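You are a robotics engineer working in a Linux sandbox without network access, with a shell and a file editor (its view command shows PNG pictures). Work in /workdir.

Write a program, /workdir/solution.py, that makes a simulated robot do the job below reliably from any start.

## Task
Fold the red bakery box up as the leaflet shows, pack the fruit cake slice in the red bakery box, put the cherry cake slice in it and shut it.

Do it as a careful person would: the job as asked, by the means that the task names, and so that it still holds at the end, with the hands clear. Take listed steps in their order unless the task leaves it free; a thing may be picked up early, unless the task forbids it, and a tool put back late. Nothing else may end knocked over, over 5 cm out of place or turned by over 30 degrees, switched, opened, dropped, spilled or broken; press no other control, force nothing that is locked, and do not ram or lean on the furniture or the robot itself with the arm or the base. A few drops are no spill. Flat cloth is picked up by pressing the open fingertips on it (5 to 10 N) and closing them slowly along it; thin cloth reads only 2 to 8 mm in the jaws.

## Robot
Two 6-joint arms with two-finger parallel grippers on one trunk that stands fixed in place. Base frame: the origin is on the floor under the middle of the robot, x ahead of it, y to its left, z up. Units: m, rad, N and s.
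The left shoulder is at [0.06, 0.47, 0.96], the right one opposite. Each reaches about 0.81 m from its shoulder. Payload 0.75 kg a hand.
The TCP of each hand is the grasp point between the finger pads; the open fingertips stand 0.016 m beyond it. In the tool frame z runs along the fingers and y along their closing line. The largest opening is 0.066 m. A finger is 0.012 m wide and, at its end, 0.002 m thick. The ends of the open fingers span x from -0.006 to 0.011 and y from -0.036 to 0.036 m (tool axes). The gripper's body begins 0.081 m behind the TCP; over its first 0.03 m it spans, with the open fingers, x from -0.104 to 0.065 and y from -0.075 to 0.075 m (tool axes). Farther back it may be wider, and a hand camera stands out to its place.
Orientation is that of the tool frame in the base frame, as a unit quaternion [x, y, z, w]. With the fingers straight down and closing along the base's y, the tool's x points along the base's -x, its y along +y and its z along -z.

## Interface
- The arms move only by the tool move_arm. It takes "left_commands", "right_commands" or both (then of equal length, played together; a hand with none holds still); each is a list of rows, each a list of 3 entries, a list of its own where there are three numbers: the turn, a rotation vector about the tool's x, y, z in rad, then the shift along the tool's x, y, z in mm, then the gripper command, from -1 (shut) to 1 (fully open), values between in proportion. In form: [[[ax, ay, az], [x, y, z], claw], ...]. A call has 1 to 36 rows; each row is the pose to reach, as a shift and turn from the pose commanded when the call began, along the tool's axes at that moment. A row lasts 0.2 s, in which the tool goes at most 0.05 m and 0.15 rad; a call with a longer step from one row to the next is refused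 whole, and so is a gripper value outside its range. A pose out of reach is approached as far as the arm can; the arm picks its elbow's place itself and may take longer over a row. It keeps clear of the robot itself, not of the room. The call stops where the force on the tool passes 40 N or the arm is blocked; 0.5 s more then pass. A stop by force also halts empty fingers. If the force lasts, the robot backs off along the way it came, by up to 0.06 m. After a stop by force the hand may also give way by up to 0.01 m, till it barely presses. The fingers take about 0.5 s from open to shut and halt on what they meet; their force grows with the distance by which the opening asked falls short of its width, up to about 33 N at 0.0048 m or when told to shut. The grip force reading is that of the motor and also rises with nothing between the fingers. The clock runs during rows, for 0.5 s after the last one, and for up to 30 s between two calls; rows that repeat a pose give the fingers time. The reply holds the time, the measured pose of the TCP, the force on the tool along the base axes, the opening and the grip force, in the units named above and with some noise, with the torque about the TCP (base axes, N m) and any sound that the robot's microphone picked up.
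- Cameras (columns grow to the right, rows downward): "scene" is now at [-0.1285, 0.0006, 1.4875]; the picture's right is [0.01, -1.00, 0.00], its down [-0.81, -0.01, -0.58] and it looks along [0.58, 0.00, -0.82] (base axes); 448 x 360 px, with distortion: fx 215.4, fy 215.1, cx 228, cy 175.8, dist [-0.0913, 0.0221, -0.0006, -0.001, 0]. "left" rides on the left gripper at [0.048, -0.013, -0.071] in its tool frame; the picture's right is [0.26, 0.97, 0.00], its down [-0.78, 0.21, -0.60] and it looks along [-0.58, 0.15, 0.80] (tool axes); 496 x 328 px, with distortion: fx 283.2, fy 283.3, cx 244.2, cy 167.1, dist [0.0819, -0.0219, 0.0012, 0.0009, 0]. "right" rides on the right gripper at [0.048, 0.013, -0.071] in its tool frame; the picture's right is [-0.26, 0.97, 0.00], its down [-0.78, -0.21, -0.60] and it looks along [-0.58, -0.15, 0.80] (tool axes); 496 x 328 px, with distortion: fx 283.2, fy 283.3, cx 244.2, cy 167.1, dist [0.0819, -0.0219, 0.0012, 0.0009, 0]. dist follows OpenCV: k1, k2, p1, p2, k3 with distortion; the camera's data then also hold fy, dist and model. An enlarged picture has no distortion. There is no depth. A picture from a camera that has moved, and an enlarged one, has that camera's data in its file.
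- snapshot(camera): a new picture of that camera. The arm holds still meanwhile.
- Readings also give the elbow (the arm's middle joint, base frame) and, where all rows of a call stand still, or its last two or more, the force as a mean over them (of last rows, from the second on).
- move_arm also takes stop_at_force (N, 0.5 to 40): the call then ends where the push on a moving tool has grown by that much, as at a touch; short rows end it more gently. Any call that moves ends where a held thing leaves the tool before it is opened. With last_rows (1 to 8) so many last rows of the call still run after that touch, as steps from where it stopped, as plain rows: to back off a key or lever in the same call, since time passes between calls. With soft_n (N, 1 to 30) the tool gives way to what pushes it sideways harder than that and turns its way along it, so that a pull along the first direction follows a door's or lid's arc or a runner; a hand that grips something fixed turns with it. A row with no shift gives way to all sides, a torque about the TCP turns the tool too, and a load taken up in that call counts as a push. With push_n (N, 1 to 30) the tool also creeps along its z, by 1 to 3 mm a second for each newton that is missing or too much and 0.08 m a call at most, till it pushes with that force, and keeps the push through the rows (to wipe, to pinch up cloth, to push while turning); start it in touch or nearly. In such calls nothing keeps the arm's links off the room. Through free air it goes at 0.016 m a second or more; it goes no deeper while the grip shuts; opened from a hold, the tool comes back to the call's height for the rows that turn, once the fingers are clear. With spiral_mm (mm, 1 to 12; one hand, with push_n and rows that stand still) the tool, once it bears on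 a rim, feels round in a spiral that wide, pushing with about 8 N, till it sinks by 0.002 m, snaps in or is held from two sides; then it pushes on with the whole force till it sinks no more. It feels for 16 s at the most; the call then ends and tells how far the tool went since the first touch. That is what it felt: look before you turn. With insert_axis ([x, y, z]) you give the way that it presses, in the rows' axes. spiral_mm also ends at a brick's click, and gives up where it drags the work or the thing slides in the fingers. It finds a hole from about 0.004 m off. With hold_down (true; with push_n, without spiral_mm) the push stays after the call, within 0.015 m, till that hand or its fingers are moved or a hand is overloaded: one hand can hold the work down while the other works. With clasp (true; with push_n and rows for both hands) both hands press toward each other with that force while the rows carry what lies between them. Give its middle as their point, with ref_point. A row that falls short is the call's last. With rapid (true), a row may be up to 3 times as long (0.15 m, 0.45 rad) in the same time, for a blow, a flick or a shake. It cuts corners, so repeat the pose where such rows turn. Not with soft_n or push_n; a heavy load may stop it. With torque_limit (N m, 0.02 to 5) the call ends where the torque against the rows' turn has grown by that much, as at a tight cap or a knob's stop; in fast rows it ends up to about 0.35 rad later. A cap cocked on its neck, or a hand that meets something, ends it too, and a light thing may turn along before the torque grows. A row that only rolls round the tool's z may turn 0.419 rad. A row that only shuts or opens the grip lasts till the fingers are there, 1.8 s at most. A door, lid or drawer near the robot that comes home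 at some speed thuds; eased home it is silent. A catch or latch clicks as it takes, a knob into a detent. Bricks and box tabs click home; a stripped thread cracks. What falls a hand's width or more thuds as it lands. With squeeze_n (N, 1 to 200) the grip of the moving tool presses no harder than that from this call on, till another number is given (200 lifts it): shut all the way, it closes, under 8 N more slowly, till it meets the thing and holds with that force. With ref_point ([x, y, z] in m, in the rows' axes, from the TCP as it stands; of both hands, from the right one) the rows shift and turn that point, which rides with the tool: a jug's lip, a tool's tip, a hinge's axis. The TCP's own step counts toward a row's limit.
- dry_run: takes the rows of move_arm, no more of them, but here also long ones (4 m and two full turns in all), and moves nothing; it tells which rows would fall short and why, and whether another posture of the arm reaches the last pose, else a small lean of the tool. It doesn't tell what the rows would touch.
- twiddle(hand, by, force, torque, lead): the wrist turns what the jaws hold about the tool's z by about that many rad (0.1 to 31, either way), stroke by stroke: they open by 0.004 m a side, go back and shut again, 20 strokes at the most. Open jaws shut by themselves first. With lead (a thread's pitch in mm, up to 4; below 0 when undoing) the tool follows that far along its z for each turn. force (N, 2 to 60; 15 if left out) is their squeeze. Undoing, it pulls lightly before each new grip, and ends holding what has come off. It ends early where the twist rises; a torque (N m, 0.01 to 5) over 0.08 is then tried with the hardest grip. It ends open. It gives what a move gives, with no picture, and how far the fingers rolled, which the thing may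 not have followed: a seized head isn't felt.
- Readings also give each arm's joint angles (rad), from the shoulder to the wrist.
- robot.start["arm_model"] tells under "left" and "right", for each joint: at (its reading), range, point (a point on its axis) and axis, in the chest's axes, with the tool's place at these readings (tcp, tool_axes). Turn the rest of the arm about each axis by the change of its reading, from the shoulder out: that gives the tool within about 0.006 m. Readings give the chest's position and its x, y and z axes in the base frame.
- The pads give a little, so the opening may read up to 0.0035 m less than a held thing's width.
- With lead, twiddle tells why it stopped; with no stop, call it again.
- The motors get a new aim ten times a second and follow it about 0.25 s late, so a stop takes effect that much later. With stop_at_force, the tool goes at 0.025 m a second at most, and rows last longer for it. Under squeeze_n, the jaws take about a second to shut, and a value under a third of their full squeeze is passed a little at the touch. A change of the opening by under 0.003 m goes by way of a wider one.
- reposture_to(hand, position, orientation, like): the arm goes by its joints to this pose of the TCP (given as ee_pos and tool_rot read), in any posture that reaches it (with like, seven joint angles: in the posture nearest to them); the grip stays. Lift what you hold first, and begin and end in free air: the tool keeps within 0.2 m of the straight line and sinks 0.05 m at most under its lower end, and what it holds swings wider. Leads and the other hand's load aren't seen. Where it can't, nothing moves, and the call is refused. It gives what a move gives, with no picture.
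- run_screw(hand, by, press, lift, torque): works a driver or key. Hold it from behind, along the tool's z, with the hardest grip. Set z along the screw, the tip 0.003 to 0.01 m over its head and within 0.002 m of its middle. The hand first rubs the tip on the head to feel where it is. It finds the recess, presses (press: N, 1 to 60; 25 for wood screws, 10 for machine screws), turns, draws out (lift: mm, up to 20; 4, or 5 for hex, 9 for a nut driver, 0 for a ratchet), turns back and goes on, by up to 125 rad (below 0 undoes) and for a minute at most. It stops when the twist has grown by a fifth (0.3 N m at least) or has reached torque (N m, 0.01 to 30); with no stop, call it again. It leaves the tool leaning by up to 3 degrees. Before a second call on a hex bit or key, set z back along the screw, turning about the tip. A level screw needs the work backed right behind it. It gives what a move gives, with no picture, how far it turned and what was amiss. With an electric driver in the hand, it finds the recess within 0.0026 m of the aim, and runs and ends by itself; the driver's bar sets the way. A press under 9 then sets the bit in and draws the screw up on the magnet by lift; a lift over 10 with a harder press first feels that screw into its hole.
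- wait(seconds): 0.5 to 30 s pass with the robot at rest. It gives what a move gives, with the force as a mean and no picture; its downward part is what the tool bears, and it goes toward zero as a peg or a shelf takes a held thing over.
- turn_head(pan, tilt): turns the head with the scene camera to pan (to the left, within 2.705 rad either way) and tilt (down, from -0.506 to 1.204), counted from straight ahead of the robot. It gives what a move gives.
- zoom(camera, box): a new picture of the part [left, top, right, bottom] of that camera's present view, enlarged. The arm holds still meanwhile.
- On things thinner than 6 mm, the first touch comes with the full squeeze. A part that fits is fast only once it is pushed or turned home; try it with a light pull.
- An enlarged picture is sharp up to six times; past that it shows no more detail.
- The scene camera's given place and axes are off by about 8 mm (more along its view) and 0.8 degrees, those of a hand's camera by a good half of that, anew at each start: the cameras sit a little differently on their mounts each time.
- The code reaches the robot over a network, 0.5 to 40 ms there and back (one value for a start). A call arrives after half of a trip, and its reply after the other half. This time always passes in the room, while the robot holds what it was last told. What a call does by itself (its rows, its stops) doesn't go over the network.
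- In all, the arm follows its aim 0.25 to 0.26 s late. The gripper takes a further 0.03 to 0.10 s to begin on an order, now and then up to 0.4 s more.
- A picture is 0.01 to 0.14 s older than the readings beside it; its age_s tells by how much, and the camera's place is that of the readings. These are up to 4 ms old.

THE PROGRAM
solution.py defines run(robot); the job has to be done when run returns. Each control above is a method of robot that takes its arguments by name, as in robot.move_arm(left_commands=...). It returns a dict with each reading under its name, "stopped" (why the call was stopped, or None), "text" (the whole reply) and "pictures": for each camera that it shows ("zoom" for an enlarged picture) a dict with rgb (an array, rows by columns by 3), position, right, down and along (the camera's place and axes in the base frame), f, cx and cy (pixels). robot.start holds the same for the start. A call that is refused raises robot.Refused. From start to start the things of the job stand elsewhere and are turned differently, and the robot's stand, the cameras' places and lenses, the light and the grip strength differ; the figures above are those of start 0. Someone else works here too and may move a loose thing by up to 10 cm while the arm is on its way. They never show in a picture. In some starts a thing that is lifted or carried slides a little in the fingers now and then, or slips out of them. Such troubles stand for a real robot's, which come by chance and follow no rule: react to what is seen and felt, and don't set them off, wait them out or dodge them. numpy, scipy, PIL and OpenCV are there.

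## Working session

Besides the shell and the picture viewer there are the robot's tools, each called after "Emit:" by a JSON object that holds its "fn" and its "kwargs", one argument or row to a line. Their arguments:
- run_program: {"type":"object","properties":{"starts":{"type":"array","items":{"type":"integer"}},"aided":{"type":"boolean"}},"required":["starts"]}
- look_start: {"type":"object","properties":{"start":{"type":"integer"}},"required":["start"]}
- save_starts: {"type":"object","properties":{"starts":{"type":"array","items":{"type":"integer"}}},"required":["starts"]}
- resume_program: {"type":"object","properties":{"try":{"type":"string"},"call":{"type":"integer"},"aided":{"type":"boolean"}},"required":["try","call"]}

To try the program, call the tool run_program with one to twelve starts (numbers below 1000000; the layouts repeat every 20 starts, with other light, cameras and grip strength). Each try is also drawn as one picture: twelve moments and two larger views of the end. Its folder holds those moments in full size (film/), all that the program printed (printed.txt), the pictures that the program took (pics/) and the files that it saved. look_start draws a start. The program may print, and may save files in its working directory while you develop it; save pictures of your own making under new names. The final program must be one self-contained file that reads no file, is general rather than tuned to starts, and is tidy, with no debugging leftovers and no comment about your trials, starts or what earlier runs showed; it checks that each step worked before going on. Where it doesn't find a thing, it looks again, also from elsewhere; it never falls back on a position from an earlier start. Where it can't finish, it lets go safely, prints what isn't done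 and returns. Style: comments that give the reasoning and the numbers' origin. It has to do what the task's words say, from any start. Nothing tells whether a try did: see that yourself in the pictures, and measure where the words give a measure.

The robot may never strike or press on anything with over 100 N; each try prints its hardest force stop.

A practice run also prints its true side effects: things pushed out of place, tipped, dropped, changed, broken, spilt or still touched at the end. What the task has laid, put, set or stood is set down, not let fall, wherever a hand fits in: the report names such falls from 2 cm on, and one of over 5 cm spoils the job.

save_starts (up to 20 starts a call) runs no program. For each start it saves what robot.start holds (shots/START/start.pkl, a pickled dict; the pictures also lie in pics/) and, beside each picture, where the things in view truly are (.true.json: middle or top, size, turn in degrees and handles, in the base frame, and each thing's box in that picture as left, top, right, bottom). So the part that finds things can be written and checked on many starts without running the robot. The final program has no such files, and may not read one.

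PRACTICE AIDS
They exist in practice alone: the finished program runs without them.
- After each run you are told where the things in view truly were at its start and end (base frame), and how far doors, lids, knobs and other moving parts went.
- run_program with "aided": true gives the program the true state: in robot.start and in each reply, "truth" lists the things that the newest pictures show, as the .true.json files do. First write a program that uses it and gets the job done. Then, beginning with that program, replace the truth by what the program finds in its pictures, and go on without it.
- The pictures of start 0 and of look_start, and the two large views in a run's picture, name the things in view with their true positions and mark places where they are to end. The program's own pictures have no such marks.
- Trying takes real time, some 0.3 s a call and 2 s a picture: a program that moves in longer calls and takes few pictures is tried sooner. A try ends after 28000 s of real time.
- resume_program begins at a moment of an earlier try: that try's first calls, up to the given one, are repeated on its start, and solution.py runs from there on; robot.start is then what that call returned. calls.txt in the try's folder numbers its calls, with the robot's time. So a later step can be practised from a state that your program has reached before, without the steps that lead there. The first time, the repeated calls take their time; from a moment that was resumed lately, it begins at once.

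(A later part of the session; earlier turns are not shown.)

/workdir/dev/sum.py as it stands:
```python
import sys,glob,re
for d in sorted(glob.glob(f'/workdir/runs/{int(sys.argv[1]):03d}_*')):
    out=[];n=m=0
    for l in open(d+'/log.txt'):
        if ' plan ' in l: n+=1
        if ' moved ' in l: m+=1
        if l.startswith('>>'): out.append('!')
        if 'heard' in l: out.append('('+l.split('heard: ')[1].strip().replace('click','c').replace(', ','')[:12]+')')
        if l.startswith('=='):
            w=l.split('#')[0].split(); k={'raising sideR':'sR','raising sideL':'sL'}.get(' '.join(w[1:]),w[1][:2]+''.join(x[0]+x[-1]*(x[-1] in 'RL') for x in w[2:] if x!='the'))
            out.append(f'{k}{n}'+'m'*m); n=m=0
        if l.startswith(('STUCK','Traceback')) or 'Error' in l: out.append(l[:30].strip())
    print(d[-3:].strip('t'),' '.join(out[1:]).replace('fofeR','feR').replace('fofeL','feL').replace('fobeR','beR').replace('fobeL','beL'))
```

Emit:
{"fn": "run_program", "kwargs": {
  "starts": [60,61,63,64,65,66,69,71,77,78,79,74],
  "aided": true
}}

```text
start 60: the program ran to its end; ended at 669 s after 509 calls; force stops 1, the hardest at 46 N; side effects: none; picture: runs/108_start60/film.png
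truly, at the start (base frame, m): red bakery box middle [0.351, 0.151, 0.741], turned 32.0 degrees; fruit cake slice middle [0.536, -0.107, 0.76], turned -56.0 degrees; red bakery box inside top [0.35, 0.153, 0.743], turned 32.0 degrees; cherry cake slice middle [0.613, -0.061, 0.76], turned -63.0 degrees; red bakery box right back ear middle [0.385, 0.289, 0.741], turned to 0.0 degrees (shut 90.0, open 0.0); red bakery box right side middle [0.438, 0.205, 0.741], turned to -0.0 degrees (shut 90.0, open 0.0); red bakery box back wall middle [0.298, 0.236, 0.741], turned to -0.0 degrees (shut 90.0, open 0.0); red bakery box right lid wing middle [0.324, 0.367, 0.741], turned to 0.0 degrees (shut 90.0, open 0.0); red bakery box lid middle [0.248, 0.316, 0.741], turned to 0.0 degrees (shut 90.0, open 0.0); red bakery box right front ear middle [0.49, 0.12, 0.741], turned to -0.0 degrees (shut 90.0, open 0.0); red bakery box front wall middle [0.404, 0.067, 0.741], turned to -0.0 degrees (shut 90.0, open 0.0); red bakery box left back ear middle [0.212, 0.182, 0.741], turned to 0.0 degrees (shut 90.0, open 0.0); red bakery box left side middle [0.264, 0.097, 0.741], turned to -0.0 degrees (shut 90.0, open 0.0); red bakery box wall top middle [0.419, 0.042, 0.741], turned to -0.0 degrees (shut 90.0, open 0.0); red bakery box inner wall middle [0.434, 0.018, 0.741], turned to 0.0 degrees (shut 90.0, open 0.0); red bakery box lid flap middle [0.201, 0.393, 0.741], turned to 0.0 degrees (shut 90.0, open 0.0)
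truly, at the end (base frame, m): red bakery box middle [0.352, 0.035, 0.741], turned -2.0 degrees; red bakery box leaflet middle [0.633, 0.433, 0.873], turned -33.0 degrees; red bakery box back wall middle [0.356, 0.11, 0.767], turned to 87.6 degrees (shut 90.0, open 0.0)
truly, parts that move: red bakery box right back ear turns from 90 (shut) to 0 (open) degrees: 0 at the start, -10.3 to 160.2 on the way, 90.9 at the end; red bakery box right side turns from 90 (shut) to 0 (open) degrees: -0 at the start, -0 to 139.6 on the way, 90.4 at the end; red bakery box back wall turns from 90 (shut) to 0 (open) degrees: -0 at the start, -0.9 to 91.3 on the way, 87.6 at the end; red bakery box right lid wing turns from 90 (shut) to 0 (open) degrees: 0 at the start, 0 to 172 on the way, 99.7 at the end; red bakery box lid turns from 90 (shut) to 0 (open) degrees: 0 at the start, -0.5 to 92.4 on the way, 92.4 at the end; red bakery box right front ear turns from 90 (shut) to 0 (open) degrees: -0 at the start, -10.3 to 137.8 on the way, 89.6 at the end; red bakery box front wall turns from 90 (shut) to 0 (open) degrees: -0 at the start, -0.1 to 90.5 on the way, 89.5 at the end; red bakery box left back ear turns from 90 (shut) to 0 (open) degrees: 0 at the start, -3.7 to 160.2 on the way, 90.7 at the end
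raising the front wall: stopped in row 5 (right hand): the force on the tool passed its li

start 61: the program ran to its end; ended at 776 s after 578 calls; force stops 0; side effects: none; picture: runs/108_start61/film.png
truly, at the start (base frame, m): red bakery box middle [0.359, 0.229, 0.741], turned 59.0 degrees; fruit cake slice middle [0.481, -0.059, 0.76], turned -54.0 degrees; red bakery box inside top [0.357, 0.229, 0.743], turned 59.0 degrees; cherry cake slice middle [0.556, -0.009, 0.76], turned -61.0 degrees; red bakery box right side middle [0.412, 0.316, 0.741], turned to -0.0 degrees (shut 90.0, open 0.0); red bakery box leaflet middle [0.536, 0.493, 0.873], turned -48.0 degrees; red bakery box right back ear middle [0.327, 0.367, 0.741], turned to 0.0 degrees (shut 90.0, open 0.0); red bakery box right front ear middle [0.497, 0.263, 0.741], turned to -0.0 degrees (shut 90.0, open 0.0); red bakery box back wall middle [0.274, 0.281, 0.741], turned to -0.0 degrees (shut 90.0, open 0.0); red bakery box front wall middle [0.444, 0.177, 0.741], turned to -0.0 degrees (shut 90.0, open 0.0); red bakery box left front ear middle [0.391, 0.089, 0.741], turned to -0.0 degrees (shut 90.0, open 0.0); serving board middle [0.519, -0.034, 0.745], turned -57.0 degrees; red bakery box wall top middle [0.469, 0.161, 0.741], turned to -0.0 degrees (shut 90.0, open 0.0); red bakery box right lid wing middle [0.238, 0.409, 0.741], turned to 0.0 degrees (shut 90.0, open 0.0); red bakery box inner wall middle [0.493, 0.147, 0.741], turned to 0.0 degrees (shut 90.0, open 0.0); red bakery box left side middle [0.306, 0.141, 0.741], turned to -0.0 degrees (shut 90.0, open 0.0)
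truly, at the end (base frame, m): red bakery box leaflet middle [0.536, 0.493, 0.873], turned -48.0 degrees; red bakery box back wall middle [0.341, 0.14, 0.767], turned to 87.8 degrees (shut 90.0, open 0.0); red bakery box lid middle [0.33, 0.073, 0.791], turned to 93.7 degrees (shut 90.0, open 0.0)
truly, parts that move: red bakery box right side turns from 90 (shut) to 0 (open) degrees: -0 at the start, -0 to 141.5 on the way, 90.5 at the end; red bakery box right back ear turns from 90 (shut) to 0 (open) degrees: 0 at the start, -14.4 to 160.3 on the way, 92.2 at the end; red bakery box right front ear turns from 90 (shut) to 0 (open) degrees: -0 at the start, -14.4 to 135.7 on the way, 89.6 at the end; red bakery box back wall turns from 90 (shut) to 0 (open) degrees: -0 at the start, -1.1 to 91.3 on the way, 87.8 at the end; red bakery box front wall turns from 90 (shut) to 0 (open) degrees: -0 at the start, -0.1 to 90.5 on the way, 89.5 at the end; red bakery box left front ear turns from 90 (shut) to 0 (open) degrees: -0 at the start, -5.4 to 139.2 on the way, 89.6 at the end; red bakery box wall top turns from 90 (shut) to 0 (open) degrees: -0 at the start, -0 to 98.2 on the way, 85.6 at the end; red bakery box right lid wing turns from 90 (shut) to 0 (open) degrees: 0 at the start, 0 to 172 on the way, 100.1 at the end

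start 63: the program ran to its end; ended at 697 s after 501 calls; force stops 0; side effects: none; picture: runs/108_start63/film.png
truly, at the start (base frame, m): red bakery box middle [0.408, 0.216, 0.741], turned 56.0 degrees; fruit cake slice middle [0.512, -0.055, 0.76], turned -64.0 degrees; red bakery box inside top [0.407, 0.217, 0.743], turned 56.0 degrees; cherry cake slice middle [0.595, -0.02, 0.76], turned -71.0 degrees; red bakery box right back ear middle [0.383, 0.356, 0.741], turned to 0.0 degrees (shut 90.0, open 0.0); red bakery box right side middle [0.465, 0.3, 0.741], turned to -0.0 degrees (shut 90.0, open 0.0); red bakery box back wall middle [0.325, 0.271, 0.741], turned to -0.0 degrees (shut 90.0, open 0.0); red bakery box right lid wing middle [0.296, 0.402, 0.741], turned to 0.0 degrees (shut 90.0, open 0.0); red bakery box lid middle [0.247, 0.324, 0.741], turned to 0.0 degrees (shut 90.0, open 0.0); red bakery box right front ear middle [0.548, 0.244, 0.741], turned to -0.0 degrees (shut 90.0, open 0.0); red bakery box front wall middle [0.491, 0.16, 0.741], turned to -0.0 degrees (shut 90.0, open 0.0); red bakery box left back ear middle [0.269, 0.187, 0.741], turned to 0.0 degrees (shut 90.0, open 0.0); red bakery box left side middle [0.351, 0.131, 0.741], turned to -0.0 degrees (shut 90.0, open 0.0); red bakery box leaflet middle [0.633, 0.41, 0.873], turned -38.0 degrees; red bakery box wall top middle [0.515, 0.144, 0.741], turned to -0.0 degrees (shut 90.0, open 0.0); red bakery box left lid wing middle [0.193, 0.25, 0.741], turned to 0.0 degrees (shut 90.0, open 0.0)
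truly, at the end (base frame, m): red bakery box middle [0.357, 0.04, 0.741], turned -2.0 degrees; red bakery box leaflet middle [0.633, 0.41, 0.873], turned -38.0 degrees; red bakery box back wall middle [0.359, 0.115, 0.767], turned to 87.7 degrees (shut 90.0, open 0.0)
truly, parts that move: red bakery box right back ear turns from 90 (shut) to 0 (open) degrees: 0 at the start, -10.4 to 160.4 on the way, 90 at the end; red bakery box right side turns from 90 (shut) to 0 (open) degrees: -0 at the start, -0 to 139.6 on the way, 89.5 at the end; red bakery box back wall turns from 90 (shut) to 0 (open) degrees: -0 at the start, -1.1 to 91.3 on the way, 87.7 at the end; red bakery box right lid wing turns from 90 (shut) to 0 (open) degrees: 0 at the start, 0 to 172 on the way, 99.7 at the end; red bakery box lid turns from 90 (shut) to 0 (open) degrees: 0 at the start, -0.7 to 93.7 on the way, 93.7 at the end; red bakery box right front ear turns from 90 (shut) to 0 (open) degrees: -0 at the start, -10.4 to 137.6 on the way, 89.6 at the end; red bakery box front wall turns from 90 (shut) to 0 (open) degrees: -0 at the start, -0.1 to 91.2 on the way, 89.5 at the end; red bakery box left back ear turns from 90 (shut) to 0 (open) degrees: 0 at the start, -6.6 to 156.1 on the way, 89.5 at the end

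start 64: the program ran to its end; ended at 669 s after 490 calls; force stops 0; side effects: none; picture: runs/108_start64/film.png
truly, at the start (base frame, m): red bakery box middle [0.422, -0.005, 0.741], turned -5.0 degrees; fruit cake slice middle [0.386, -0.314, 0.76], turned -114.0 degrees; red bakery box inside top [0.422, -0.003, 0.743], turned -5.0 degrees; cherry cake slice middle [0.466, -0.356, 0.76], turned -121.0 degrees; serving board middle [0.426, -0.335, 0.745], turned -117.0 degrees; red bakery box left side middle [0.32, 0.004, 0.741], turned to -0.0 degrees (shut 90.0, open 0.0); red bakery box left back ear middle [0.329, 0.103, 0.741], turned to 0.0 degrees (shut 90.0, open 0.0); red bakery box left front ear middle [0.312, -0.096, 0.741], turned to -0.0 degrees (shut 90.0, open 0.0); red bakery box inner wall middle [0.408, -0.161, 0.741], turned to 0.0 degrees (shut 90.0, open 0.0); red bakery box back wall middle [0.431, 0.094, 0.741], turned to -0.0 degrees (shut 90.0, open 0.0); red bakery box front wall middle [0.413, -0.104, 0.741], turned to -0.0 degrees (shut 90.0, open 0.0); red bakery box wall top middle [0.411, -0.133, 0.741], turned to -0.0 degrees (shut 90.0, open 0.0); red bakery box left lid wing middle [0.349, 0.2, 0.741], turned to 0.0 degrees (shut 90.0, open 0.0); red bakery box lid middle [0.439, 0.189, 0.741], turned to 0.0 degrees (shut 90.0, open 0.0); red bakery box right side middle [0.524, -0.014, 0.741], turned to -0.0 degrees (shut 90.0, open 0.0); red bakery box right front ear middle [0.515, -0.114, 0.741], turned to -0.0 degrees (shut 90.0, open 0.0)
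truly, at the end (base frame, m): red bakery box middle [0.356, 0.028, 0.741], turned -2.0 degrees; serving board middle [0.426, -0.335, 0.745], turned -117.0 degrees; red bakery box back wall middle [0.359, 0.104, 0.767], turned to 87.6 degrees (shut 90.0, open 0.0)
truly, parts that move: red bakery box left side turns from 90 (shut) to 0 (open) degrees: -0 at the start, -0 to 139.2 on the way, 89.4 at the end; red bakery box left back ear turns from 90 (shut) to 0 (open) degrees: 0 at the start, -9.4 to 156 on the way, 89.4 at the end; red bakery box left front ear turns from 90 (shut) to 0 (open) degrees: -0 at the start, -9.4 to 137.8 on the way, 89.6 at the end; red bakery box inner wall turns from 90 (shut) to 0 (open) degrees: 0 at the start, 0 to 99.9 on the way, 93.9 at the end; red bakery box back wall turns from 90 (shut) to 0 (open) degrees: -0 at the start, -0.3 to 90.5 on the way, 87.6 at the end; red bakery box front wall turns from 90 (shut) to 0 (open) degrees: -0 at the start, -0.1 to 90.5 on the way, 89.5 at the end; red bakery box wall top turns from 90 (shut) to 0 (open) degrees: -0 at the start, -0 to 98.3 on the way, 85.3 at the end; red bakery box left lid wing turns from 90 (shut) to 0 (open) degrees: 0 at the start, 0 to 172 on the way, 100.4 at the end

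start 65: the program ran to its end; ended at 810 s after 642 calls; force stops 3, the hardest at 47 N; side effects: none; picture: runs/108_start65/film.png
truly, at the start (base frame, m): red bakery box middle [0.349, 0.092, 0.741], turned 44.0 degrees; fruit cake slice middle [0.532, -0.085, 0.76], turned -38.0 degrees; red bakery box inside top [0.348, 0.093, 0.743], turned 44.0 degrees; cherry cake slice middle [0.591, -0.017, 0.76], turned -45.0 degrees; red bakery box left front ear middle [0.346, -0.051, 0.741], turned to -0.0 degrees (shut 90.0, open 0.0); red bakery box left side middle [0.276, 0.02, 0.741], turned to -0.0 degrees (shut 90.0, open 0.0); red bakery box wall top middle [0.439, 0.0, 0.741], turned to -0.0 degrees (shut 90.0, open 0.0); red bakery box front wall middle [0.419, 0.02, 0.741], turned to -0.0 degrees (shut 90.0, open 0.0); red bakery box inner wall middle [0.459, -0.021, 0.741], turned to -0.0 degrees (shut 90.0, open 0.0); red bakery box back wall middle [0.279, 0.163, 0.741], turned to -0.0 degrees (shut 90.0, open 0.0); red bakery box left back ear middle [0.207, 0.092, 0.741], turned to 0.0 degrees (shut 90.0, open 0.0); serving board middle [0.562, -0.051, 0.745], turned -41.0 degrees; red bakery box right front ear middle [0.492, 0.091, 0.741], turned to -0.0 degrees (shut 90.0, open 0.0); red bakery box lid middle [0.213, 0.231, 0.741], turned to 0.0 degrees (shut 90.0, open 0.0); red bakery box right back ear middle [0.353, 0.234, 0.741], turned to 0.0 degrees (shut 90.0, open 0.0); red bakery box right side middle [0.422, 0.163, 0.741], turned to -0.0 degrees (shut 90.0, open 0.0)
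truly, at the end (base frame, m): red bakery box leaflet middle [0.555, 0.503, 0.873], turned -45.0 degrees
truly, parts that move: red bakery box left front ear turns from 90 (shut) to 0 (open) degrees: -0 at the start, -3.4 to 139.9 on the way, 89.6 at the end; red bakery box left side turns from 90 (shut) to 0 (open) degrees: -0 at the start, -0 to 136.2 on the way, 89.7 at the end; red bakery box wall top turns from 90 (shut) to 0 (open) degrees: -0 at the start, -0 to 98.3 on the way, 86.9 at the end; red bakery box front wall turns from 90 (shut) to 0 (open) degrees: -0 at the start, -0 to 90.5 on the way, 89.4 at the end; red bakery box inner wall turns from 90 (shut) to 0 (open) degrees: -0 at the start, -0 to 110.7 on the way, 92.3 at the end; red bakery box back wall turns from 90 (shut) to 0 (open) degrees: -0 at the start, -1.2 to 90.5 on the way, 87.7 at the end; red bakery box left back ear turns from 90 (shut) to 0 (open) degrees: 0 at the start, -3.4 to 155 on the way, 89.5 at the end; red bakery box right front ear turns from 90 (shut) to 0 (open) degrees: -0 at the start, -13.4 to 137.9 on the way, 89.6 at the end
raising the front wall: stopped in row 5 (right hand): the force on the tool passed its li
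raising the front wall: stopped in row 5 (right hand): the force on the tool passed its li
raising the front wall: stopped in row 5 (right hand): the force on the tool passed its li

start 66: the program ran to its end; ended at 646 s after 473 calls; force stops 0; side effects: none; picture: runs/108_start66/film.png
truly, at the start (base frame, m): red bakery box middle [0.375, 0.222, 0.741], turned 29.0 degrees; fruit cake slice middle [0.521, -0.076, 0.76], turned -72.0 degrees; red bakery box inside top [0.374, 0.224, 0.743], turned 29.0 degrees; cherry cake slice middle [0.608, -0.053, 0.76], turned -79.0 degrees; red bakery box left side middle [0.286, 0.172, 0.741], turned to -0.0 degrees (shut 90.0, open 0.0); red bakery box front wall middle [0.424, 0.135, 0.741], turned to -0.0 degrees (shut 90.0, open 0.0); red bakery box back wall middle [0.326, 0.309, 0.741], turned to -0.0 degrees (shut 90.0, open 0.0); red bakery box wall top middle [0.439, 0.11, 0.741], turned to -0.0 degrees (shut 90.0, open 0.0); red bakery box right side middle [0.464, 0.272, 0.741], turned to -0.0 degrees (shut 90.0, open 0.0); red bakery box left front ear middle [0.336, 0.085, 0.741], turned to -0.0 degrees (shut 90.0, open 0.0); red bakery box left back ear middle [0.238, 0.258, 0.741], turned to 0.0 degrees (shut 90.0, open 0.0); red bakery box inner wall middle [0.453, 0.085, 0.741], turned to 0.0 degrees (shut 90.0, open 0.0); red bakery box right front ear middle [0.513, 0.185, 0.741], turned to -0.0 degrees (shut 90.0, open 0.0); red bakery box right back ear middle [0.415, 0.359, 0.741], turned to 0.0 degrees (shut 90.0, open 0.0); red bakery box lid middle [0.28, 0.391, 0.741], turned to 0.0 degrees (shut 90.0, open 0.0); red bakery box left lid wing middle [0.199, 0.349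, 0.741], turned to 0.0 degrees (shut 90.0, open 0.0)
truly, at the end (base frame, m): red bakery box middle [0.35, 0.032, 0.741], turned -2.0 degrees; red bakery box leaflet middle [0.673, 0.347, 0.873], turned -39.0 degrees; red bakery box back wall middle [0.353, 0.107, 0.767], turned to 87.6 degrees (shut 90.0, open 0.0)
truly, parts that move: red bakery box left side turns from 90 (shut) to 0 (open) degrees: -0 at the start, -0 to 137.6 on the way, 89.4 at the end; red bakery box front wall turns from 90 (shut) to 0 (open) degrees: -0 at the start, -0.1 to 90.5 on the way, 89.4 at the end; red bakery box back wall turns from 90 (shut) to 0 (open) degrees: -0 at the start, -0.8 to 91.3 on the way, 87.6 at the end; red bakery box wall top turns from 90 (shut) to 0 (open) degrees: -0 at the start, -0.1 to 97.8 on the way, 86.9 at the end; red bakery box right side turns from 90 (shut) to 0 (open) degrees: -0 at the start, -0 to 136 on the way, 90 at the end; red bakery box left front ear turns from 90 (shut) to 0 (open) degrees: -0 at the start, -6.2 to 137.1 on the way, 89.6 at the end; red bakery box left back ear turns from 90 (shut) to 0 (open) degrees: 0 at the start, -6.2 to 157 on the way, 89.4 at the end; red bakery box inner wall turns from 90 (shut) to 0 (open) degrees: 0 at the start, -0.1 to 109.8 on the way, 92.3 at the end

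start 69: the program ran to its end; ended at 655 s after 491 calls; force stops 0; side effects: none; picture: runs/108_start69/film.png
truly, at the start (base frame, m): red bakery box middle [0.418, 0.147, 0.741], turned 13.0 degrees; fruit cake slice middle [0.531, -0.103, 0.76], turned -60.0 degrees; red bakery box inside top [0.417, 0.149, 0.743], turned 13.0 degrees; cherry cake slice middle [0.611, -0.062, 0.76], turned -67.0 degrees; red bakery box left side middle [0.318, 0.124, 0.741], turned to -0.0 degrees (shut 90.0, open 0.0); red bakery box left back ear middle [0.296, 0.221, 0.741], turned to 0.0 degrees (shut 90.0, open 0.0); red bakery box back wall middle [0.395, 0.244, 0.741], turned to -0.0 degrees (shut 90.0, open 0.0); red bakery box left front ear middle [0.341, 0.027, 0.741], turned to -0.0 degrees (shut 90.0, open 0.0); red bakery box inner wall middle [0.453, -0.006, 0.741], turned to 0.0 degrees (shut 90.0, open 0.0); red bakery box left lid wing middle [0.285, 0.319, 0.741], turned to 0.0 degrees (shut 90.0, open 0.0); red bakery box front wall middle [0.44, 0.05, 0.741], turned to -0.0 degrees (shut 90.0, open 0.0); red bakery box wall top middle [0.446, 0.022, 0.741], turned to -0.0 degrees (shut 90.0, open 0.0); red bakery box lid middle [0.374, 0.336, 0.741], turned to 0.0 degrees (shut 90.0, open 0.0); red bakery box right side middle [0.517, 0.17, 0.741], turned to -0.0 degrees (shut 90.0, open 0.0); red bakery box right back ear middle [0.495, 0.267, 0.741], turned to 0.0 degrees (shut 90.0, open 0.0); serving board middle [0.571, -0.083, 0.745], turned -63.0 degrees
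truly, at the end (base frame, m): red bakery box middle [0.349, 0.031, 0.741], turned -3.0 degrees; red bakery box leaflet middle [0.659, 0.389, 0.873], turned -38.0 degrees; red bakery box back wall middle [0.352, 0.106, 0.767], turned to 87.7 degrees (shut 90.0, open 0.0)
truly, parts that move: red bakery box left side turns from 90 (shut) to 0 (open) degrees: -0 at the start, -0 to 139.5 on the way, 89.4 at the end; red bakery box left back ear turns from 90 (shut) to 0 (open) degrees: 0 at the start, -10.1 to 158.1 on the way, 90.2 at the end; red bakery box back wall turns from 90 (shut) to 0 (open) degrees: -0 at the start, -1.1 to 90.6 on the way, 87.7 at the end; red bakery box left front ear turns from 90 (shut) to 0 (open) degrees: -0 at the start, -10.2 to 138.3 on the way, 89.8 at the end; red bakery box inner wall turns from 90 (shut) to 0 (open) degrees: 0 at the start, -0.7 to 105.1 on the way, 97.3 at the end; red bakery box left lid wing turns from 90 (shut) to 0 (open) degrees: 0 at the start, 0 to 172 on the way, 100.5 at the end; red bakery box front wall turns from 90 (shut) to 0 (open) degrees: -0 at the start, -0.1 to 91.4 on the way, 89.5 at the end; red bakery box wall top turns from 90 (shut) to 0 (open) degrees: -0 at the start, -0 to 94.7 on the way, 81.8 at the end

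start 71: the program ran to its end; ended at 682 s after 526 calls; force stops 1, the hardest at 40 N; side effects: none; picture: runs/108_start71/film.png
truly, at the start (base frame, m): red bakery box middle [0.326, 0.133, 0.741], turned 55.0 degrees; fruit cake slice middle [0.49, -0.087, 0.76], turned -48.0 degrees; red bakery box inside top [0.325, 0.134, 0.743], turned 55.0 degrees; cherry cake slice middle [0.56, -0.03, 0.76], turned -55.0 degrees; red bakery box right side middle [0.384, 0.217, 0.741], turned to -0.0 degrees (shut 90.0, open 0.0); red bakery box left front ear middle [0.351, -0.008, 0.741], turned to -0.0 degrees (shut 90.0, open 0.0); red bakery box right back ear middle [0.303, 0.273, 0.741], turned to 0.0 degrees (shut 90.0, open 0.0); red bakery box right front ear middle [0.467, 0.16, 0.741], turned to -0.0 degrees (shut 90.0, open 0.0); red bakery box back wall middle [0.244, 0.189, 0.741], turned to -0.0 degrees (shut 90.0, open 0.0); red bakery box left side middle [0.268, 0.049, 0.741], turned to -0.0 degrees (shut 90.0, open 0.0); red bakery box front wall middle [0.409, 0.076, 0.741], turned to -0.0 degrees (shut 90.0, open 0.0); red bakery box wall top middle [0.432, 0.06, 0.741], turned to -0.0 degrees (shut 90.0, open 0.0); red bakery box inner wall middle [0.456, 0.044, 0.741], turned to 0.0 degrees (shut 90.0, open 0.0); serving board middle [0.525, -0.058, 0.745], turned -51.0 degrees; red bakery box right lid wing middle [0.216, 0.32, 0.741], turned to 0.0 degrees (shut 90.0, open 0.0); red bakery box lid middle [0.166, 0.243, 0.741], turned to 0.0 degrees (shut 90.0, open 0.0)
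truly, at the end (base frame, m): red bakery box leaflet middle [0.586, 0.452, 0.873], turned -50.0 degrees; red bakery box back wall middle [0.325, 0.163, 0.767], turned to 89.3 degrees (shut 90.0, open 0.0); red bakery box lid middle [0.321, 0.094, 0.792], turned to 91.2 degrees (shut 90.0, open 0.0)
truly, parts that move: red bakery box right side turns from 90 (shut) to 0 (open) degrees: -0 at the start, -0 to 138.9 on the way, 89.2 at the end; red bakery box left front ear turns from 90 (shut) to 0 (open) degrees: -0 at the start, -0.1 to 137.5 on the way, 89.6 at the end; red bakery box right back ear turns from 90 (shut) to 0 (open) degrees: 0 at the start, -8.9 to 159.7 on the way, 89.5 at the end; red bakery box right front ear turns from 90 (shut) to 0 (open) degrees: -0 at the start, -8.9 to 142 on the way, 89.6 at the end; red bakery box back wall turns from 90 (shut) to 0 (open) degrees: -0 at the start, -1.1 to 91.3 on the way, 89.3 at the end; red bakery box left side turns from 90 (shut) to 0 (open) degrees: -0 at the start, -0 to 132 on the way, 89.2 at the end; red bakery box front wall turns from 90 (shut) to 0 (open) degrees: -0 at the start, -0 to 90.5 on the way, 89.5 at the end; red bakery box wall top turns from 90 (shut) to 0 (open) degrees: -0 at the start, -0.1 to 98.3 on the way, 83.7 at the end
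raising sideR: stopped in row 2 (left hand): the force on the tool passed its limit at 40

start 77: the program ran to its end; ended at 765 s after 537 calls; force stops 0; side effects: none; picture: runs/108_start77/film.png
truly, at the start (base frame, m): red bakery box middle [0.473, -0.006, 0.741], turned 9.0 degrees; fruit cake slice middle [0.355, -0.317, 0.76], turned -94.0 degrees; red bakery box inside top [0.473, -0.005, 0.743], turned 9.0 degrees; cherry cake slice middle [0.444, -0.328, 0.76], turned -101.0 degrees; serving board middle [0.4, -0.323, 0.745], turned -97.0 degrees; red bakery box left side middle [0.372, -0.022, 0.741], turned to -0.0 degrees (shut 90.0, open 0.0); red bakery box left back ear middle [0.357, 0.076, 0.741], turned to 0.0 degrees (shut 90.0, open 0.0); red bakery box left front ear middle [0.388, -0.121, 0.741], turned to -0.0 degrees (shut 90.0, open 0.0); red bakery box inner wall middle [0.498, -0.162, 0.741], turned to 0.0 degrees (shut 90.0, open 0.0); red bakery box wall top middle [0.493, -0.134, 0.741], turned to -0.0 degrees (shut 90.0, open 0.0); red bakery box left lid wing middle [0.353, 0.175, 0.741], turned to 0.0 degrees (shut 90.0, open 0.0); red bakery box back wall middle [0.458, 0.092, 0.741], turned to -0.0 degrees (shut 90.0, open 0.0); red bakery box front wall middle [0.489, -0.105, 0.741], turned to -0.0 degrees (shut 90.0, open 0.0); red bakery box lid middle [0.444, 0.186, 0.741], turned to 0.0 degrees (shut 90.0, open 0.0); red bakery box right side middle [0.574, 0.009, 0.741], turned to -0.0 degrees (shut 90.0, open 0.0); red bakery box right back ear middle [0.559, 0.107, 0.741], turned to 0.0 degrees (shut 90.0, open 0.0)
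truly, at the end (base frame, m): red bakery box middle [0.34, 0.03, 0.741], turned -2.0 degrees; serving board middle [0.399, -0.323, 0.745], turned -97.0 degrees; red bakery box back wall middle [0.342, 0.104, 0.767], turned to 89.7 degrees (shut 90.0, open 0.0)
truly, parts that move: red bakery box left side turns from 90 (shut) to 0 (open) degrees: -0 at the start, -0 to 138.9 on the way, 89.2 at the end; red bakery box left back ear turns from 90 (shut) to 0 (open) degrees: 0 at the start, -8.9 to 159.1 on the way, 90.2 at the end; red bakery box left front ear turns from 90 (shut) to 0 (open) degrees: -0 at the start, -8.9 to 136 on the way, 89.6 at the end; red bakery box inner wall turns from 90 (shut) to 0 (open) degrees: 0 at the start, 0 to 108.8 on the way, 93.2 at the end; red bakery box wall top turns from 90 (shut) to 0 (open) degrees: -0 at the start, -0.1 to 98 on the way, 86 at the end; red bakery box left lid wing turns from 90 (shut) to 0 (open) degrees: 0 at the start, 0 to 170 on the way, 98.1 at the end; red bakery box back wall turns from 90 (shut) to 0 (open) degrees: -0 at the start, -0.9 to 91.1 on the way, 89.7 at the end; red bakery box front wall turns from 90 (shut) to 0 (open) degrees: -0 at the start, -0.1 to 90.5 on the way, 89.4 at the end
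shutting the box: there is no place for the box at which the hands reach it
shutting the box: there is no place for the box at which the hands reach it
shutting the box: there is no place for the box at which the hands reach it
shutting the box: there is no place for the box at which the hands reach it

start 78: the program ran to its end; ended at 770 s after 565 calls; force stops 2, the hardest at 47 N; side effects: none; picture: runs/108_start78/film.png
truly, at the start (base frame, m): red bakery box middle [0.366, 0.154, 0.741], turned 19.0 degrees; fruit cake slice middle [0.493, -0.087, 0.76], turned -44.0 degrees; red bakery box inside top [0.365, 0.156, 0.743], turned 19.0 degrees; cherry cake slice middle [0.559, -0.026, 0.76], turned -51.0 degrees; red bakery box right back ear middle [0.43, 0.281, 0.741], turned to 0.0 degrees (shut 90.0, open 0.0); red bakery box right lid wing middle [0.389, 0.37, 0.741], turned to 0.0 degrees (shut 90.0, open 0.0); red bakery box back wall middle [0.334, 0.248, 0.741], turned to -0.0 degrees (shut 90.0, open 0.0); red bakery box right side middle [0.463, 0.187, 0.741], turned to -0.0 degrees (shut 90.0, open 0.0); red bakery box lid middle [0.303, 0.338, 0.741], turned to 0.0 degrees (shut 90.0, open 0.0); red bakery box leaflet middle [0.662, 0.428, 0.873], turned -36.0 degrees; red bakery box lid flap middle [0.274, 0.423, 0.741], turned to 0.0 degrees (shut 90.0, open 0.0); red bakery box left lid wing middle [0.216, 0.311, 0.741], turned to 0.0 degrees (shut 90.0, open 0.0); red bakery box left back ear middle [0.237, 0.215, 0.741], turned to 0.0 degrees (shut 90.0, open 0.0); red bakery box right front ear middle [0.495, 0.092, 0.741], turned to -0.0 degrees (shut 90.0, open 0.0); red bakery box left side middle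 [0.269, 0.121, 0.741], turned to -0.0 degrees (shut 90.0, open 0.0); red bakery box front wall middle [0.398, 0.06, 0.741], turned to -0.0 degrees (shut 90.0, open 0.0)
truly, at the end (base frame, m): red bakery box leaflet middle [0.662, 0.428, 0.873], turned -36.0 degrees; red bakery box back wall middle [0.358, 0.111, 0.767], turned to 87.6 degrees (shut 90.0, open 0.0)
truly, parts that move: red bakery box right back ear turns from 90 (shut) to 0 (open) degrees: 0 at the start, -0.7 to 160.4 on the way, 89.6 at the end; red bakery box right lid wing turns from 90 (shut) to 0 (open) degrees: 0 at the start, 0 to 172 on the way, 100.1 at the end; red bakery box back wall turns from 90 (shut) to 0 (open) degrees: -0 at the start, -0.5 to 91.4 on the way, 87.6 at the end; red bakery box right side turns from 90 (shut) to 0 (open) degrees: -0 at the start, -0 to 134.6 on the way, 89.4 at the end; red bakery box lid turns from 90 (shut) to 0 (open) degrees: 0 at the start, -0.7 to 92.9 on the way, 92.9 at the end; red bakery box lid flap turns from 90 (shut) to 0 (open) degrees: 0 at the start, -8.3 to 116.2 on the way, 86.9 at the end; red bakery box left lid wing turns from 90 (shut) to 0 (open) degrees: 0 at the start, 0 to 167.2 on the way, 97.3 at the end; red bakery box left back ear turns from 90 (shut) to 0 (open) degrees: 0 at the start, -5.4 to 156 on the way, 89.7 at the end
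raising the front wall: stopped in row 5 (right hand): the force on the tool passed its li

start 79: the program ran to its end; ended at 608 s after 456 calls; force stops 2, the hardest at 40 N; side effects: none; picture: runs/108_start79/film.png
truly, at the start (base frame, m): red bakery box middle [0.437, 0.033, 0.741], turned -15.0 degrees; fruit cake slice middle [0.436, -0.326, 0.76], turned -80.0 degrees; red bakery box inside top [0.438, 0.035, 0.743], turned -15.0 degrees; cherry cake slice middle [0.526, -0.316, 0.76], turned -87.0 degrees; red bakery box left side middle [0.338, 0.06, 0.741], turned to -0.0 degrees (shut 90.0, open 0.0); red bakery box left back ear middle [0.365, 0.156, 0.741], turned to 0.0 degrees (shut 90.0, open 0.0); red bakery box left front ear middle [0.312, -0.037, 0.741], turned to -0.0 degrees (shut 90.0, open 0.0); red bakery box back wall middle [0.463, 0.13, 0.741], turned to -0.0 degrees (shut 90.0, open 0.0); red bakery box front wall middle [0.411, -0.063, 0.741], turned to -0.0 degrees (shut 90.0, open 0.0); red bakery box left lid wing middle [0.4, 0.248, 0.741], turned to 0.0 degrees (shut 90.0, open 0.0); red bakery box wall top middle [0.403, -0.091, 0.741], turned to -0.0 degrees (shut 90.0, open 0.0); red bakery box lid middle [0.488, 0.221, 0.741], turned to 0.0 degrees (shut 90.0, open 0.0); red bakery box inner wall middle [0.396, -0.118, 0.741], turned to 0.0 degrees (shut 90.0, open 0.0); red bakery box right side middle [0.536, 0.006, 0.741], turned to -0.0 degrees (shut 90.0, open 0.0); red bakery box right back ear middle [0.561, 0.102, 0.741], turned to 0.0 degrees (shut 90.0, open 0.0); red bakery box right front ear middle [0.509, -0.09, 0.741], turned to -0.0 degrees (shut 90.0, open 0.0)
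truly, at the end (base frame, m): red bakery box middle [0.398, 0.101, 0.741], turned 8.0 degrees; fruit cake slice middle [0.436, -0.326, 0.76], turned -80.0 degrees; red bakery box inside top [0.398, 0.102, 0.743], turned 8.0 degrees; cherry cake slice middle [0.526, -0.316, 0.76], turned -87.0 degrees; red bakery box right side middle [0.481, 0.113, 0.766], turned to 73.6 degrees (shut 90.0, open 0.0); red bakery box right back ear middle [0.466, 0.211, 0.766], turned to 0.1 degrees (shut 90.0, open 0.0); red bakery box back wall middle [0.384, 0.199, 0.741], turned to 0.0 degrees (shut 90.0, open 0.0); red bakery box right front ear middle [0.465, 0.033, 0.774], turned to 78.7 degrees (shut 90.0, open 0.0); red bakery box left side middle [0.318, 0.089, 0.767], turned to 79.4 degrees (shut 90.0, open 0.0); red bakery box left back ear middle [0.303, 0.187, 0.767], turned to -0.2 degrees (shut 90.0, open 0.0); red bakery box inner wall middle [0.413, 0.001, 0.811], turned to 53.7 degrees (shut 90.0, open 0.0); red bakery box front wall middle [0.412, 0.012, 0.762], turned to 52.2 degrees (shut 90.0, open 0.0); red bakery box left front ear middle [0.357, 0.02, 0.772], turned to 83.1 degrees (shut 90.0, open 0.0); red bakery box lid middle [0.37, 0.293, 0.741], turned to -0.0 degrees (shut 90.0, open 0.0); red bakery box right lid wing middle [0.46, 0.31, 0.742], turned to 0.9 degrees (shut 90.0, open 0.0); red bakery box left lid wing middle [0.279, 0.283, 0.742], turned to 0.1 degrees (shut 90.0, open 0.0)
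truly, parts that move: red bakery box left side turns from 90 (shut) to 0 (open) degrees: -0 at the start, -0 to 138.8 on the way, 79.4 at the end; red bakery box left back ear turns from 90 (shut) to 0 (open) degrees: 0 at the start, -8.6 to 0.1 on the way, -0.2 at the end; red bakery box left front ear turns from 90 (shut) to 0 (open) degrees: -0 at the start, -8.6 to 141.4 on the way, 83.1 at the end; red bakery box back wall turns from 90 (shut) to 0 (open) degrees: -0 at the start, -0 to 2.4 on the way, 0 at the end; red bakery box front wall turns from 90 (shut) to 0 (open) degrees: -0 at the start, -0.2 to 91.7 on the way, 52.2 at the end; red bakery box left lid wing turns from 90 (shut) to 0 (open) degrees: 0 at the start, 0 to 0.1 on the way, 0.1 at the end; red bakery box wall top turns from 90 (shut) to 0 (open) degrees: -0 at the start, -4.9 to 97.2 on the way, 4.2 at the end; red bakery box lid turns from 90 (shut) to 0 (open) degrees: 0 at the start, -0.4 to 0.3 on the way, -0 at the end
raising sideL: stopped in row 5 (left hand): the force on the tool passed its limit at 40

start 74: the program ran to its end; ended at 305 s after 325 calls; force stops 6, the hardest at 43 N; side effects: none; picture: runs/108_start74/film.png
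truly, at the start (base frame, m): red bakery box middle [0.427, 0.15, 0.741], turned 67.0 degrees; fruit cake slice middle [0.538, -0.122, 0.76], turned -38.0 degrees; red bakery box inside top [0.425, 0.15, 0.743], turned 67.0 degrees; cherry cake slice middle [0.597, -0.054, 0.76], turned -45.0 degrees; red bakery box right side middle [0.467, 0.244, 0.741], turned to -0.0 degrees (shut 90.0, open 0.0); red bakery box right back ear middle [0.376, 0.283, 0.741], turned to 0.0 degrees (shut 90.0, open 0.0); red bakery box back wall middle [0.335, 0.189, 0.741], turned to -0.0 degrees (shut 90.0, open 0.0); red bakery box right front ear middle [0.559, 0.204, 0.741], turned to -0.0 degrees (shut 90.0, open 0.0); red bakery box right lid wing middle [0.281, 0.312, 0.741], turned to 0.0 degrees (shut 90.0, open 0.0); red bakery box front wall middle [0.518, 0.11, 0.741], turned to -0.0 degrees (shut 90.0, open 0.0); red bakery box lid middle [0.248, 0.226, 0.741], turned to 0.0 degrees (shut 90.0, open 0.0); red bakery box wall top middle [0.545, 0.099, 0.741], turned to -0.0 degrees (shut 90.0, open 0.0); red bakery box leaflet middle [0.687, 0.325, 0.873], turned -42.0 degrees; red bakery box left side middle [0.386, 0.056, 0.741], turned to -0.0 degrees (shut 90.0, open 0.0); red bakery box left back ear middle [0.295, 0.095, 0.741], turned to 0.0 degrees (shut 90.0, open 0.0); red bakery box inner wall middle [0.571, 0.088, 0.741], turned to 0.0 degrees (shut 90.0, open 0.0)
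truly, at the end (base frame, m): red bakery box middle [0.375, 0.092, 0.741], turned 5.0 degrees; fruit cake slice middle [0.538, -0.122, 0.76], turned -38.0 degrees; red bakery box inside top [0.375, 0.093, 0.743], turned 5.0 degrees; cherry cake slice middle [0.597, -0.054, 0.76], turned -45.0 degrees; red bakery box lid flap middle [0.351, 0.375, 0.741], turned to 0.0 degrees (shut 90.0, open 0.0); red bakery box lid middle [0.359, 0.285, 0.742], turned to -0.0 degrees (shut 90.0, open 0.0); red bakery box right lid wing middle [0.45, 0.296, 0.742], turned to 0.1 degrees (shut 90.0, open 0.0); red bakery box left lid wing middle [0.268, 0.281, 0.742], turned to 0.0 degrees (shut 90.0, open 0.0); red bakery box right back ear middle [0.447, 0.197, 0.767], turned to -0.2 degrees (shut 90.0, open 0.0); red bakery box left back ear middle [0.286, 0.184, 0.767], turned to -0.3 degrees (shut 90.0, open 0.0); red bakery box back wall middle [0.367, 0.191, 0.742], turned to 0.0 degrees (shut 90.0, open 0.0); red bakery box leaflet middle [0.687, 0.325, 0.873], turned -42.0 degrees
truly, parts that move: red bakery box right side turns from 90 (shut) to 0 (open) degrees: -0 at the start, -0 to 140.3 on the way, 81.9 at the end; red bakery box right back ear turns from 90 (shut) to 0 (open) degrees: 0 at the start, -11.7 to 0.2 on the way, -0.2 at the end; red bakery box back wall turns from 90 (shut) to 0 (open) degrees: -0 at the start, -0.1 to 0.3 on the way, 0 at the end; red bakery box right front ear turns from 90 (shut) to 0 (open) degrees: -0 at the start, -11.7 to 135.9 on the way, 78.5 at the end; red bakery box right lid wing turns from 90 (shut) to 0 (open) degrees: 0 at the start, 0 to 0.1 on the way, 0.1 at the end; red bakery box front wall turns from 90 (shut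) to 0 (open) degrees: -0 at the start, -0 to 0.5 on the way, 0.1 at the end; red bakery box lid turns from 90 (shut) to 0 (open) degrees: 0 at the start, -0.1 to 0.1 on the way, -0 at the end; red bakery box wall top turns from 90 (shut) to 0 (open) degrees: -0 at the start, -0 to -0 on the way, -0 at the end
raising the front wall: stopped in row 5 (right hand): the force on the tool passed its li
raising the front wall: stopped in row 5 (right hand): the force on the tool passed its li
raising the front wall: stopped in row 6 (right hand): the force on the tool passed its li
raising the front wall: stopped in row 5 (right hand): the force on the tool passed its li
raising the front wall: stopped in row 5 (right hand): the force on the tool passed its li
raising the front wall: stopped in row 5 (right hand): the force on the tool passed its li
```

```bash
cd /workdir; python dev/sum.py 108; grep -h "swing check" runs/108_*/log.txt | tr '\n' ' '
```

```text
60 sR2 sL3m feR1m feL1 ! rafw3 (cc) lofw2 beR1 beL1 rabw1 crl1 fowR2 fowL2 fof1 pafcs1m paccs1 shb1
61 sR3m sL3m feR1m feL1m rafw4m (cc) lofw2m beR1 beL1m rabw1 crl1 fowR2 fowL2 fof1 pafcs1m paccs1 shb1
63 sR2m sL2 feR1m feL1m rafw2m (cc) lofw2 beR1 beL1m rabw1 crl1 fowR2 fowL2 fof1 pafcs1m paccs1 shb1
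64 sL3 sR2m feR1m feL1 rafw2 (cc) lofw2 beR1 beL1 rabw1 crl1 fowR2 fowL4 fof1 pafcs1m paccs1 shb1
65 sR3 sL2mmm feR1m feL1 ! ! ! rafw6 (cc) lofw2 beR1 beL1 rabw1 crl1 fowR2 fowL4 fof1 pafcs1m paccs1 shb1
66 sR2m sL2 feR1m feL1m rafw2 (cc) lofw2 beR1 beL1 rabw1 crl1 fowR2 fowL2 fof1 pafcs1m paccs1 shb1
69 sL2 sR2m feR1m feL1 rafw3 (cc) lofw2 beR1 beL1 rabw1 crl1 fowR2 fowL4 fof1 pafcs1m paccs1 shb1
71 ! sR3 sL3 feR1m feL1 rafw3m (cc) lofw2 beR1 beL1 rabw1 crl1 fowR2 fowL2 fof1 pafcs1 paccs1 shb1
74 sR2m sL2 feR1m feL1 ! ! ! ! ! ! STUCK stopped in row 5 (right
77 sL3 sR2m feR1m feL1 rafw2 (cc) lofw2 beR1 beL1 rabw1 crl1 fowR2 fowL3 fof1 pafcs1m paccs3 ! ! ! ! STUCK there is no place for th
78 sR3 sL2mm feR1m feL1 ! rafw3m (cc) lofw2 beR1 beL1m rabw1 crl1 fowR2 fowL2 fof1 pafcs1m paccs1 shb1
79 ! sL4 sR2m feR1m feL1 rafw2 STUCK it did not take
swing check [(87, 88), (29, 27)] swing check [(87, 86), (29, 28)] swing check [(88, 87), (30, 28)] swing check [(87, 87), (27, 27)] swing check [(87, 85), (29, 29)] swing check [(86, 86), (32, 28)] swing check [(85, 86), (31, 28)] swing check [(87, 86), (27, 28)] swing check [(88, 87), (30, 27)] swing check [(85, 87), (31, 27)] 
```

```bash
cd /workdir; ls; wc -l src/*.py; python dev/sum.py 108 | cut -c1-260
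```

```text
__pycache__
dev
log.txt
old
pics
runs
shots
solution.py
src
start0
   252 src/a_arms.py
   166 src/b_card.py
   344 src/c_vision.py
   147 src/d_world.py
   210 src/e_planner.py
   216 src/f_rig.py
   429 src/g_paths.py
   777 src/h_job.py
  2541 total
60 sR2 sL3m feR1m feL1 ! rafw3 (cc) lofw2 beR1 beL1 rabw1 crl1 fowR2 fowL2 fof1 pafcs1m paccs1 shb1
61 sR3m sL3m feR1m feL1m rafw4m (cc) lofw2m beR1 beL1m rabw1 crl1 fowR2 fowL2 fof1 pafcs1m paccs1 shb1
63 sR2m sL2 feR1m feL1m rafw2m (cc) lofw2 beR1 beL1m rabw1 crl1 fowR2 fowL2 fof1 pafcs1m paccs1 shb1
64 sL3 sR2m feR1m feL1 rafw2 (cc) lofw2 beR1 beL1 rabw1 crl1 fowR2 fowL4 fof1 pafcs1m paccs1 shb1
65 sR3 sL2mmm feR1m feL1 ! ! ! rafw6 (cc) lofw2 beR1 beL1 rabw1 crl1 fowR2 fowL4 fof1 pafcs1m paccs1 shb1
66 sR2m sL2 feR1m feL1m rafw2 (cc) lofw2 beR1 beL1 rabw1 crl1 fowR2 fowL2 fof1 pafcs1m paccs1 shb1
69 sL2 sR2m feR1m feL1 rafw3 (cc) lofw2 beR1 beL1 rabw1 crl1 fowR2 fowL4 fof1 pafcs1m paccs1 shb1
71 ! sR3 sL3 feR1m feL1 rafw3m (cc) lofw2 beR1 beL1 rabw1 crl1 fowR2 fowL2 fof1 pafcs1 paccs1 shb1
74 sR2m sL2 feR1m feL1 ! ! ! ! ! ! STUCK stopped in row 5 (right
77 sL3 sR2m feR1m feL1 rafw2 (cc) lofw2 beR1 beL1 rabw1 crl1 fowR2 fowL3 fof1 pafcs1m paccs3 ! ! ! ! STUCK there is no place for th
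78 sR3 sL2mm feR1m feL1 ! rafw3m (cc) lofw2 beR1 beL1m rabw1 crl1 fowR2 fowL2 fof1 pafcs1m paccs1 shb1
79 ! sL4 sR2m feR1m feL1 rafw2 STUCK it did not take
```

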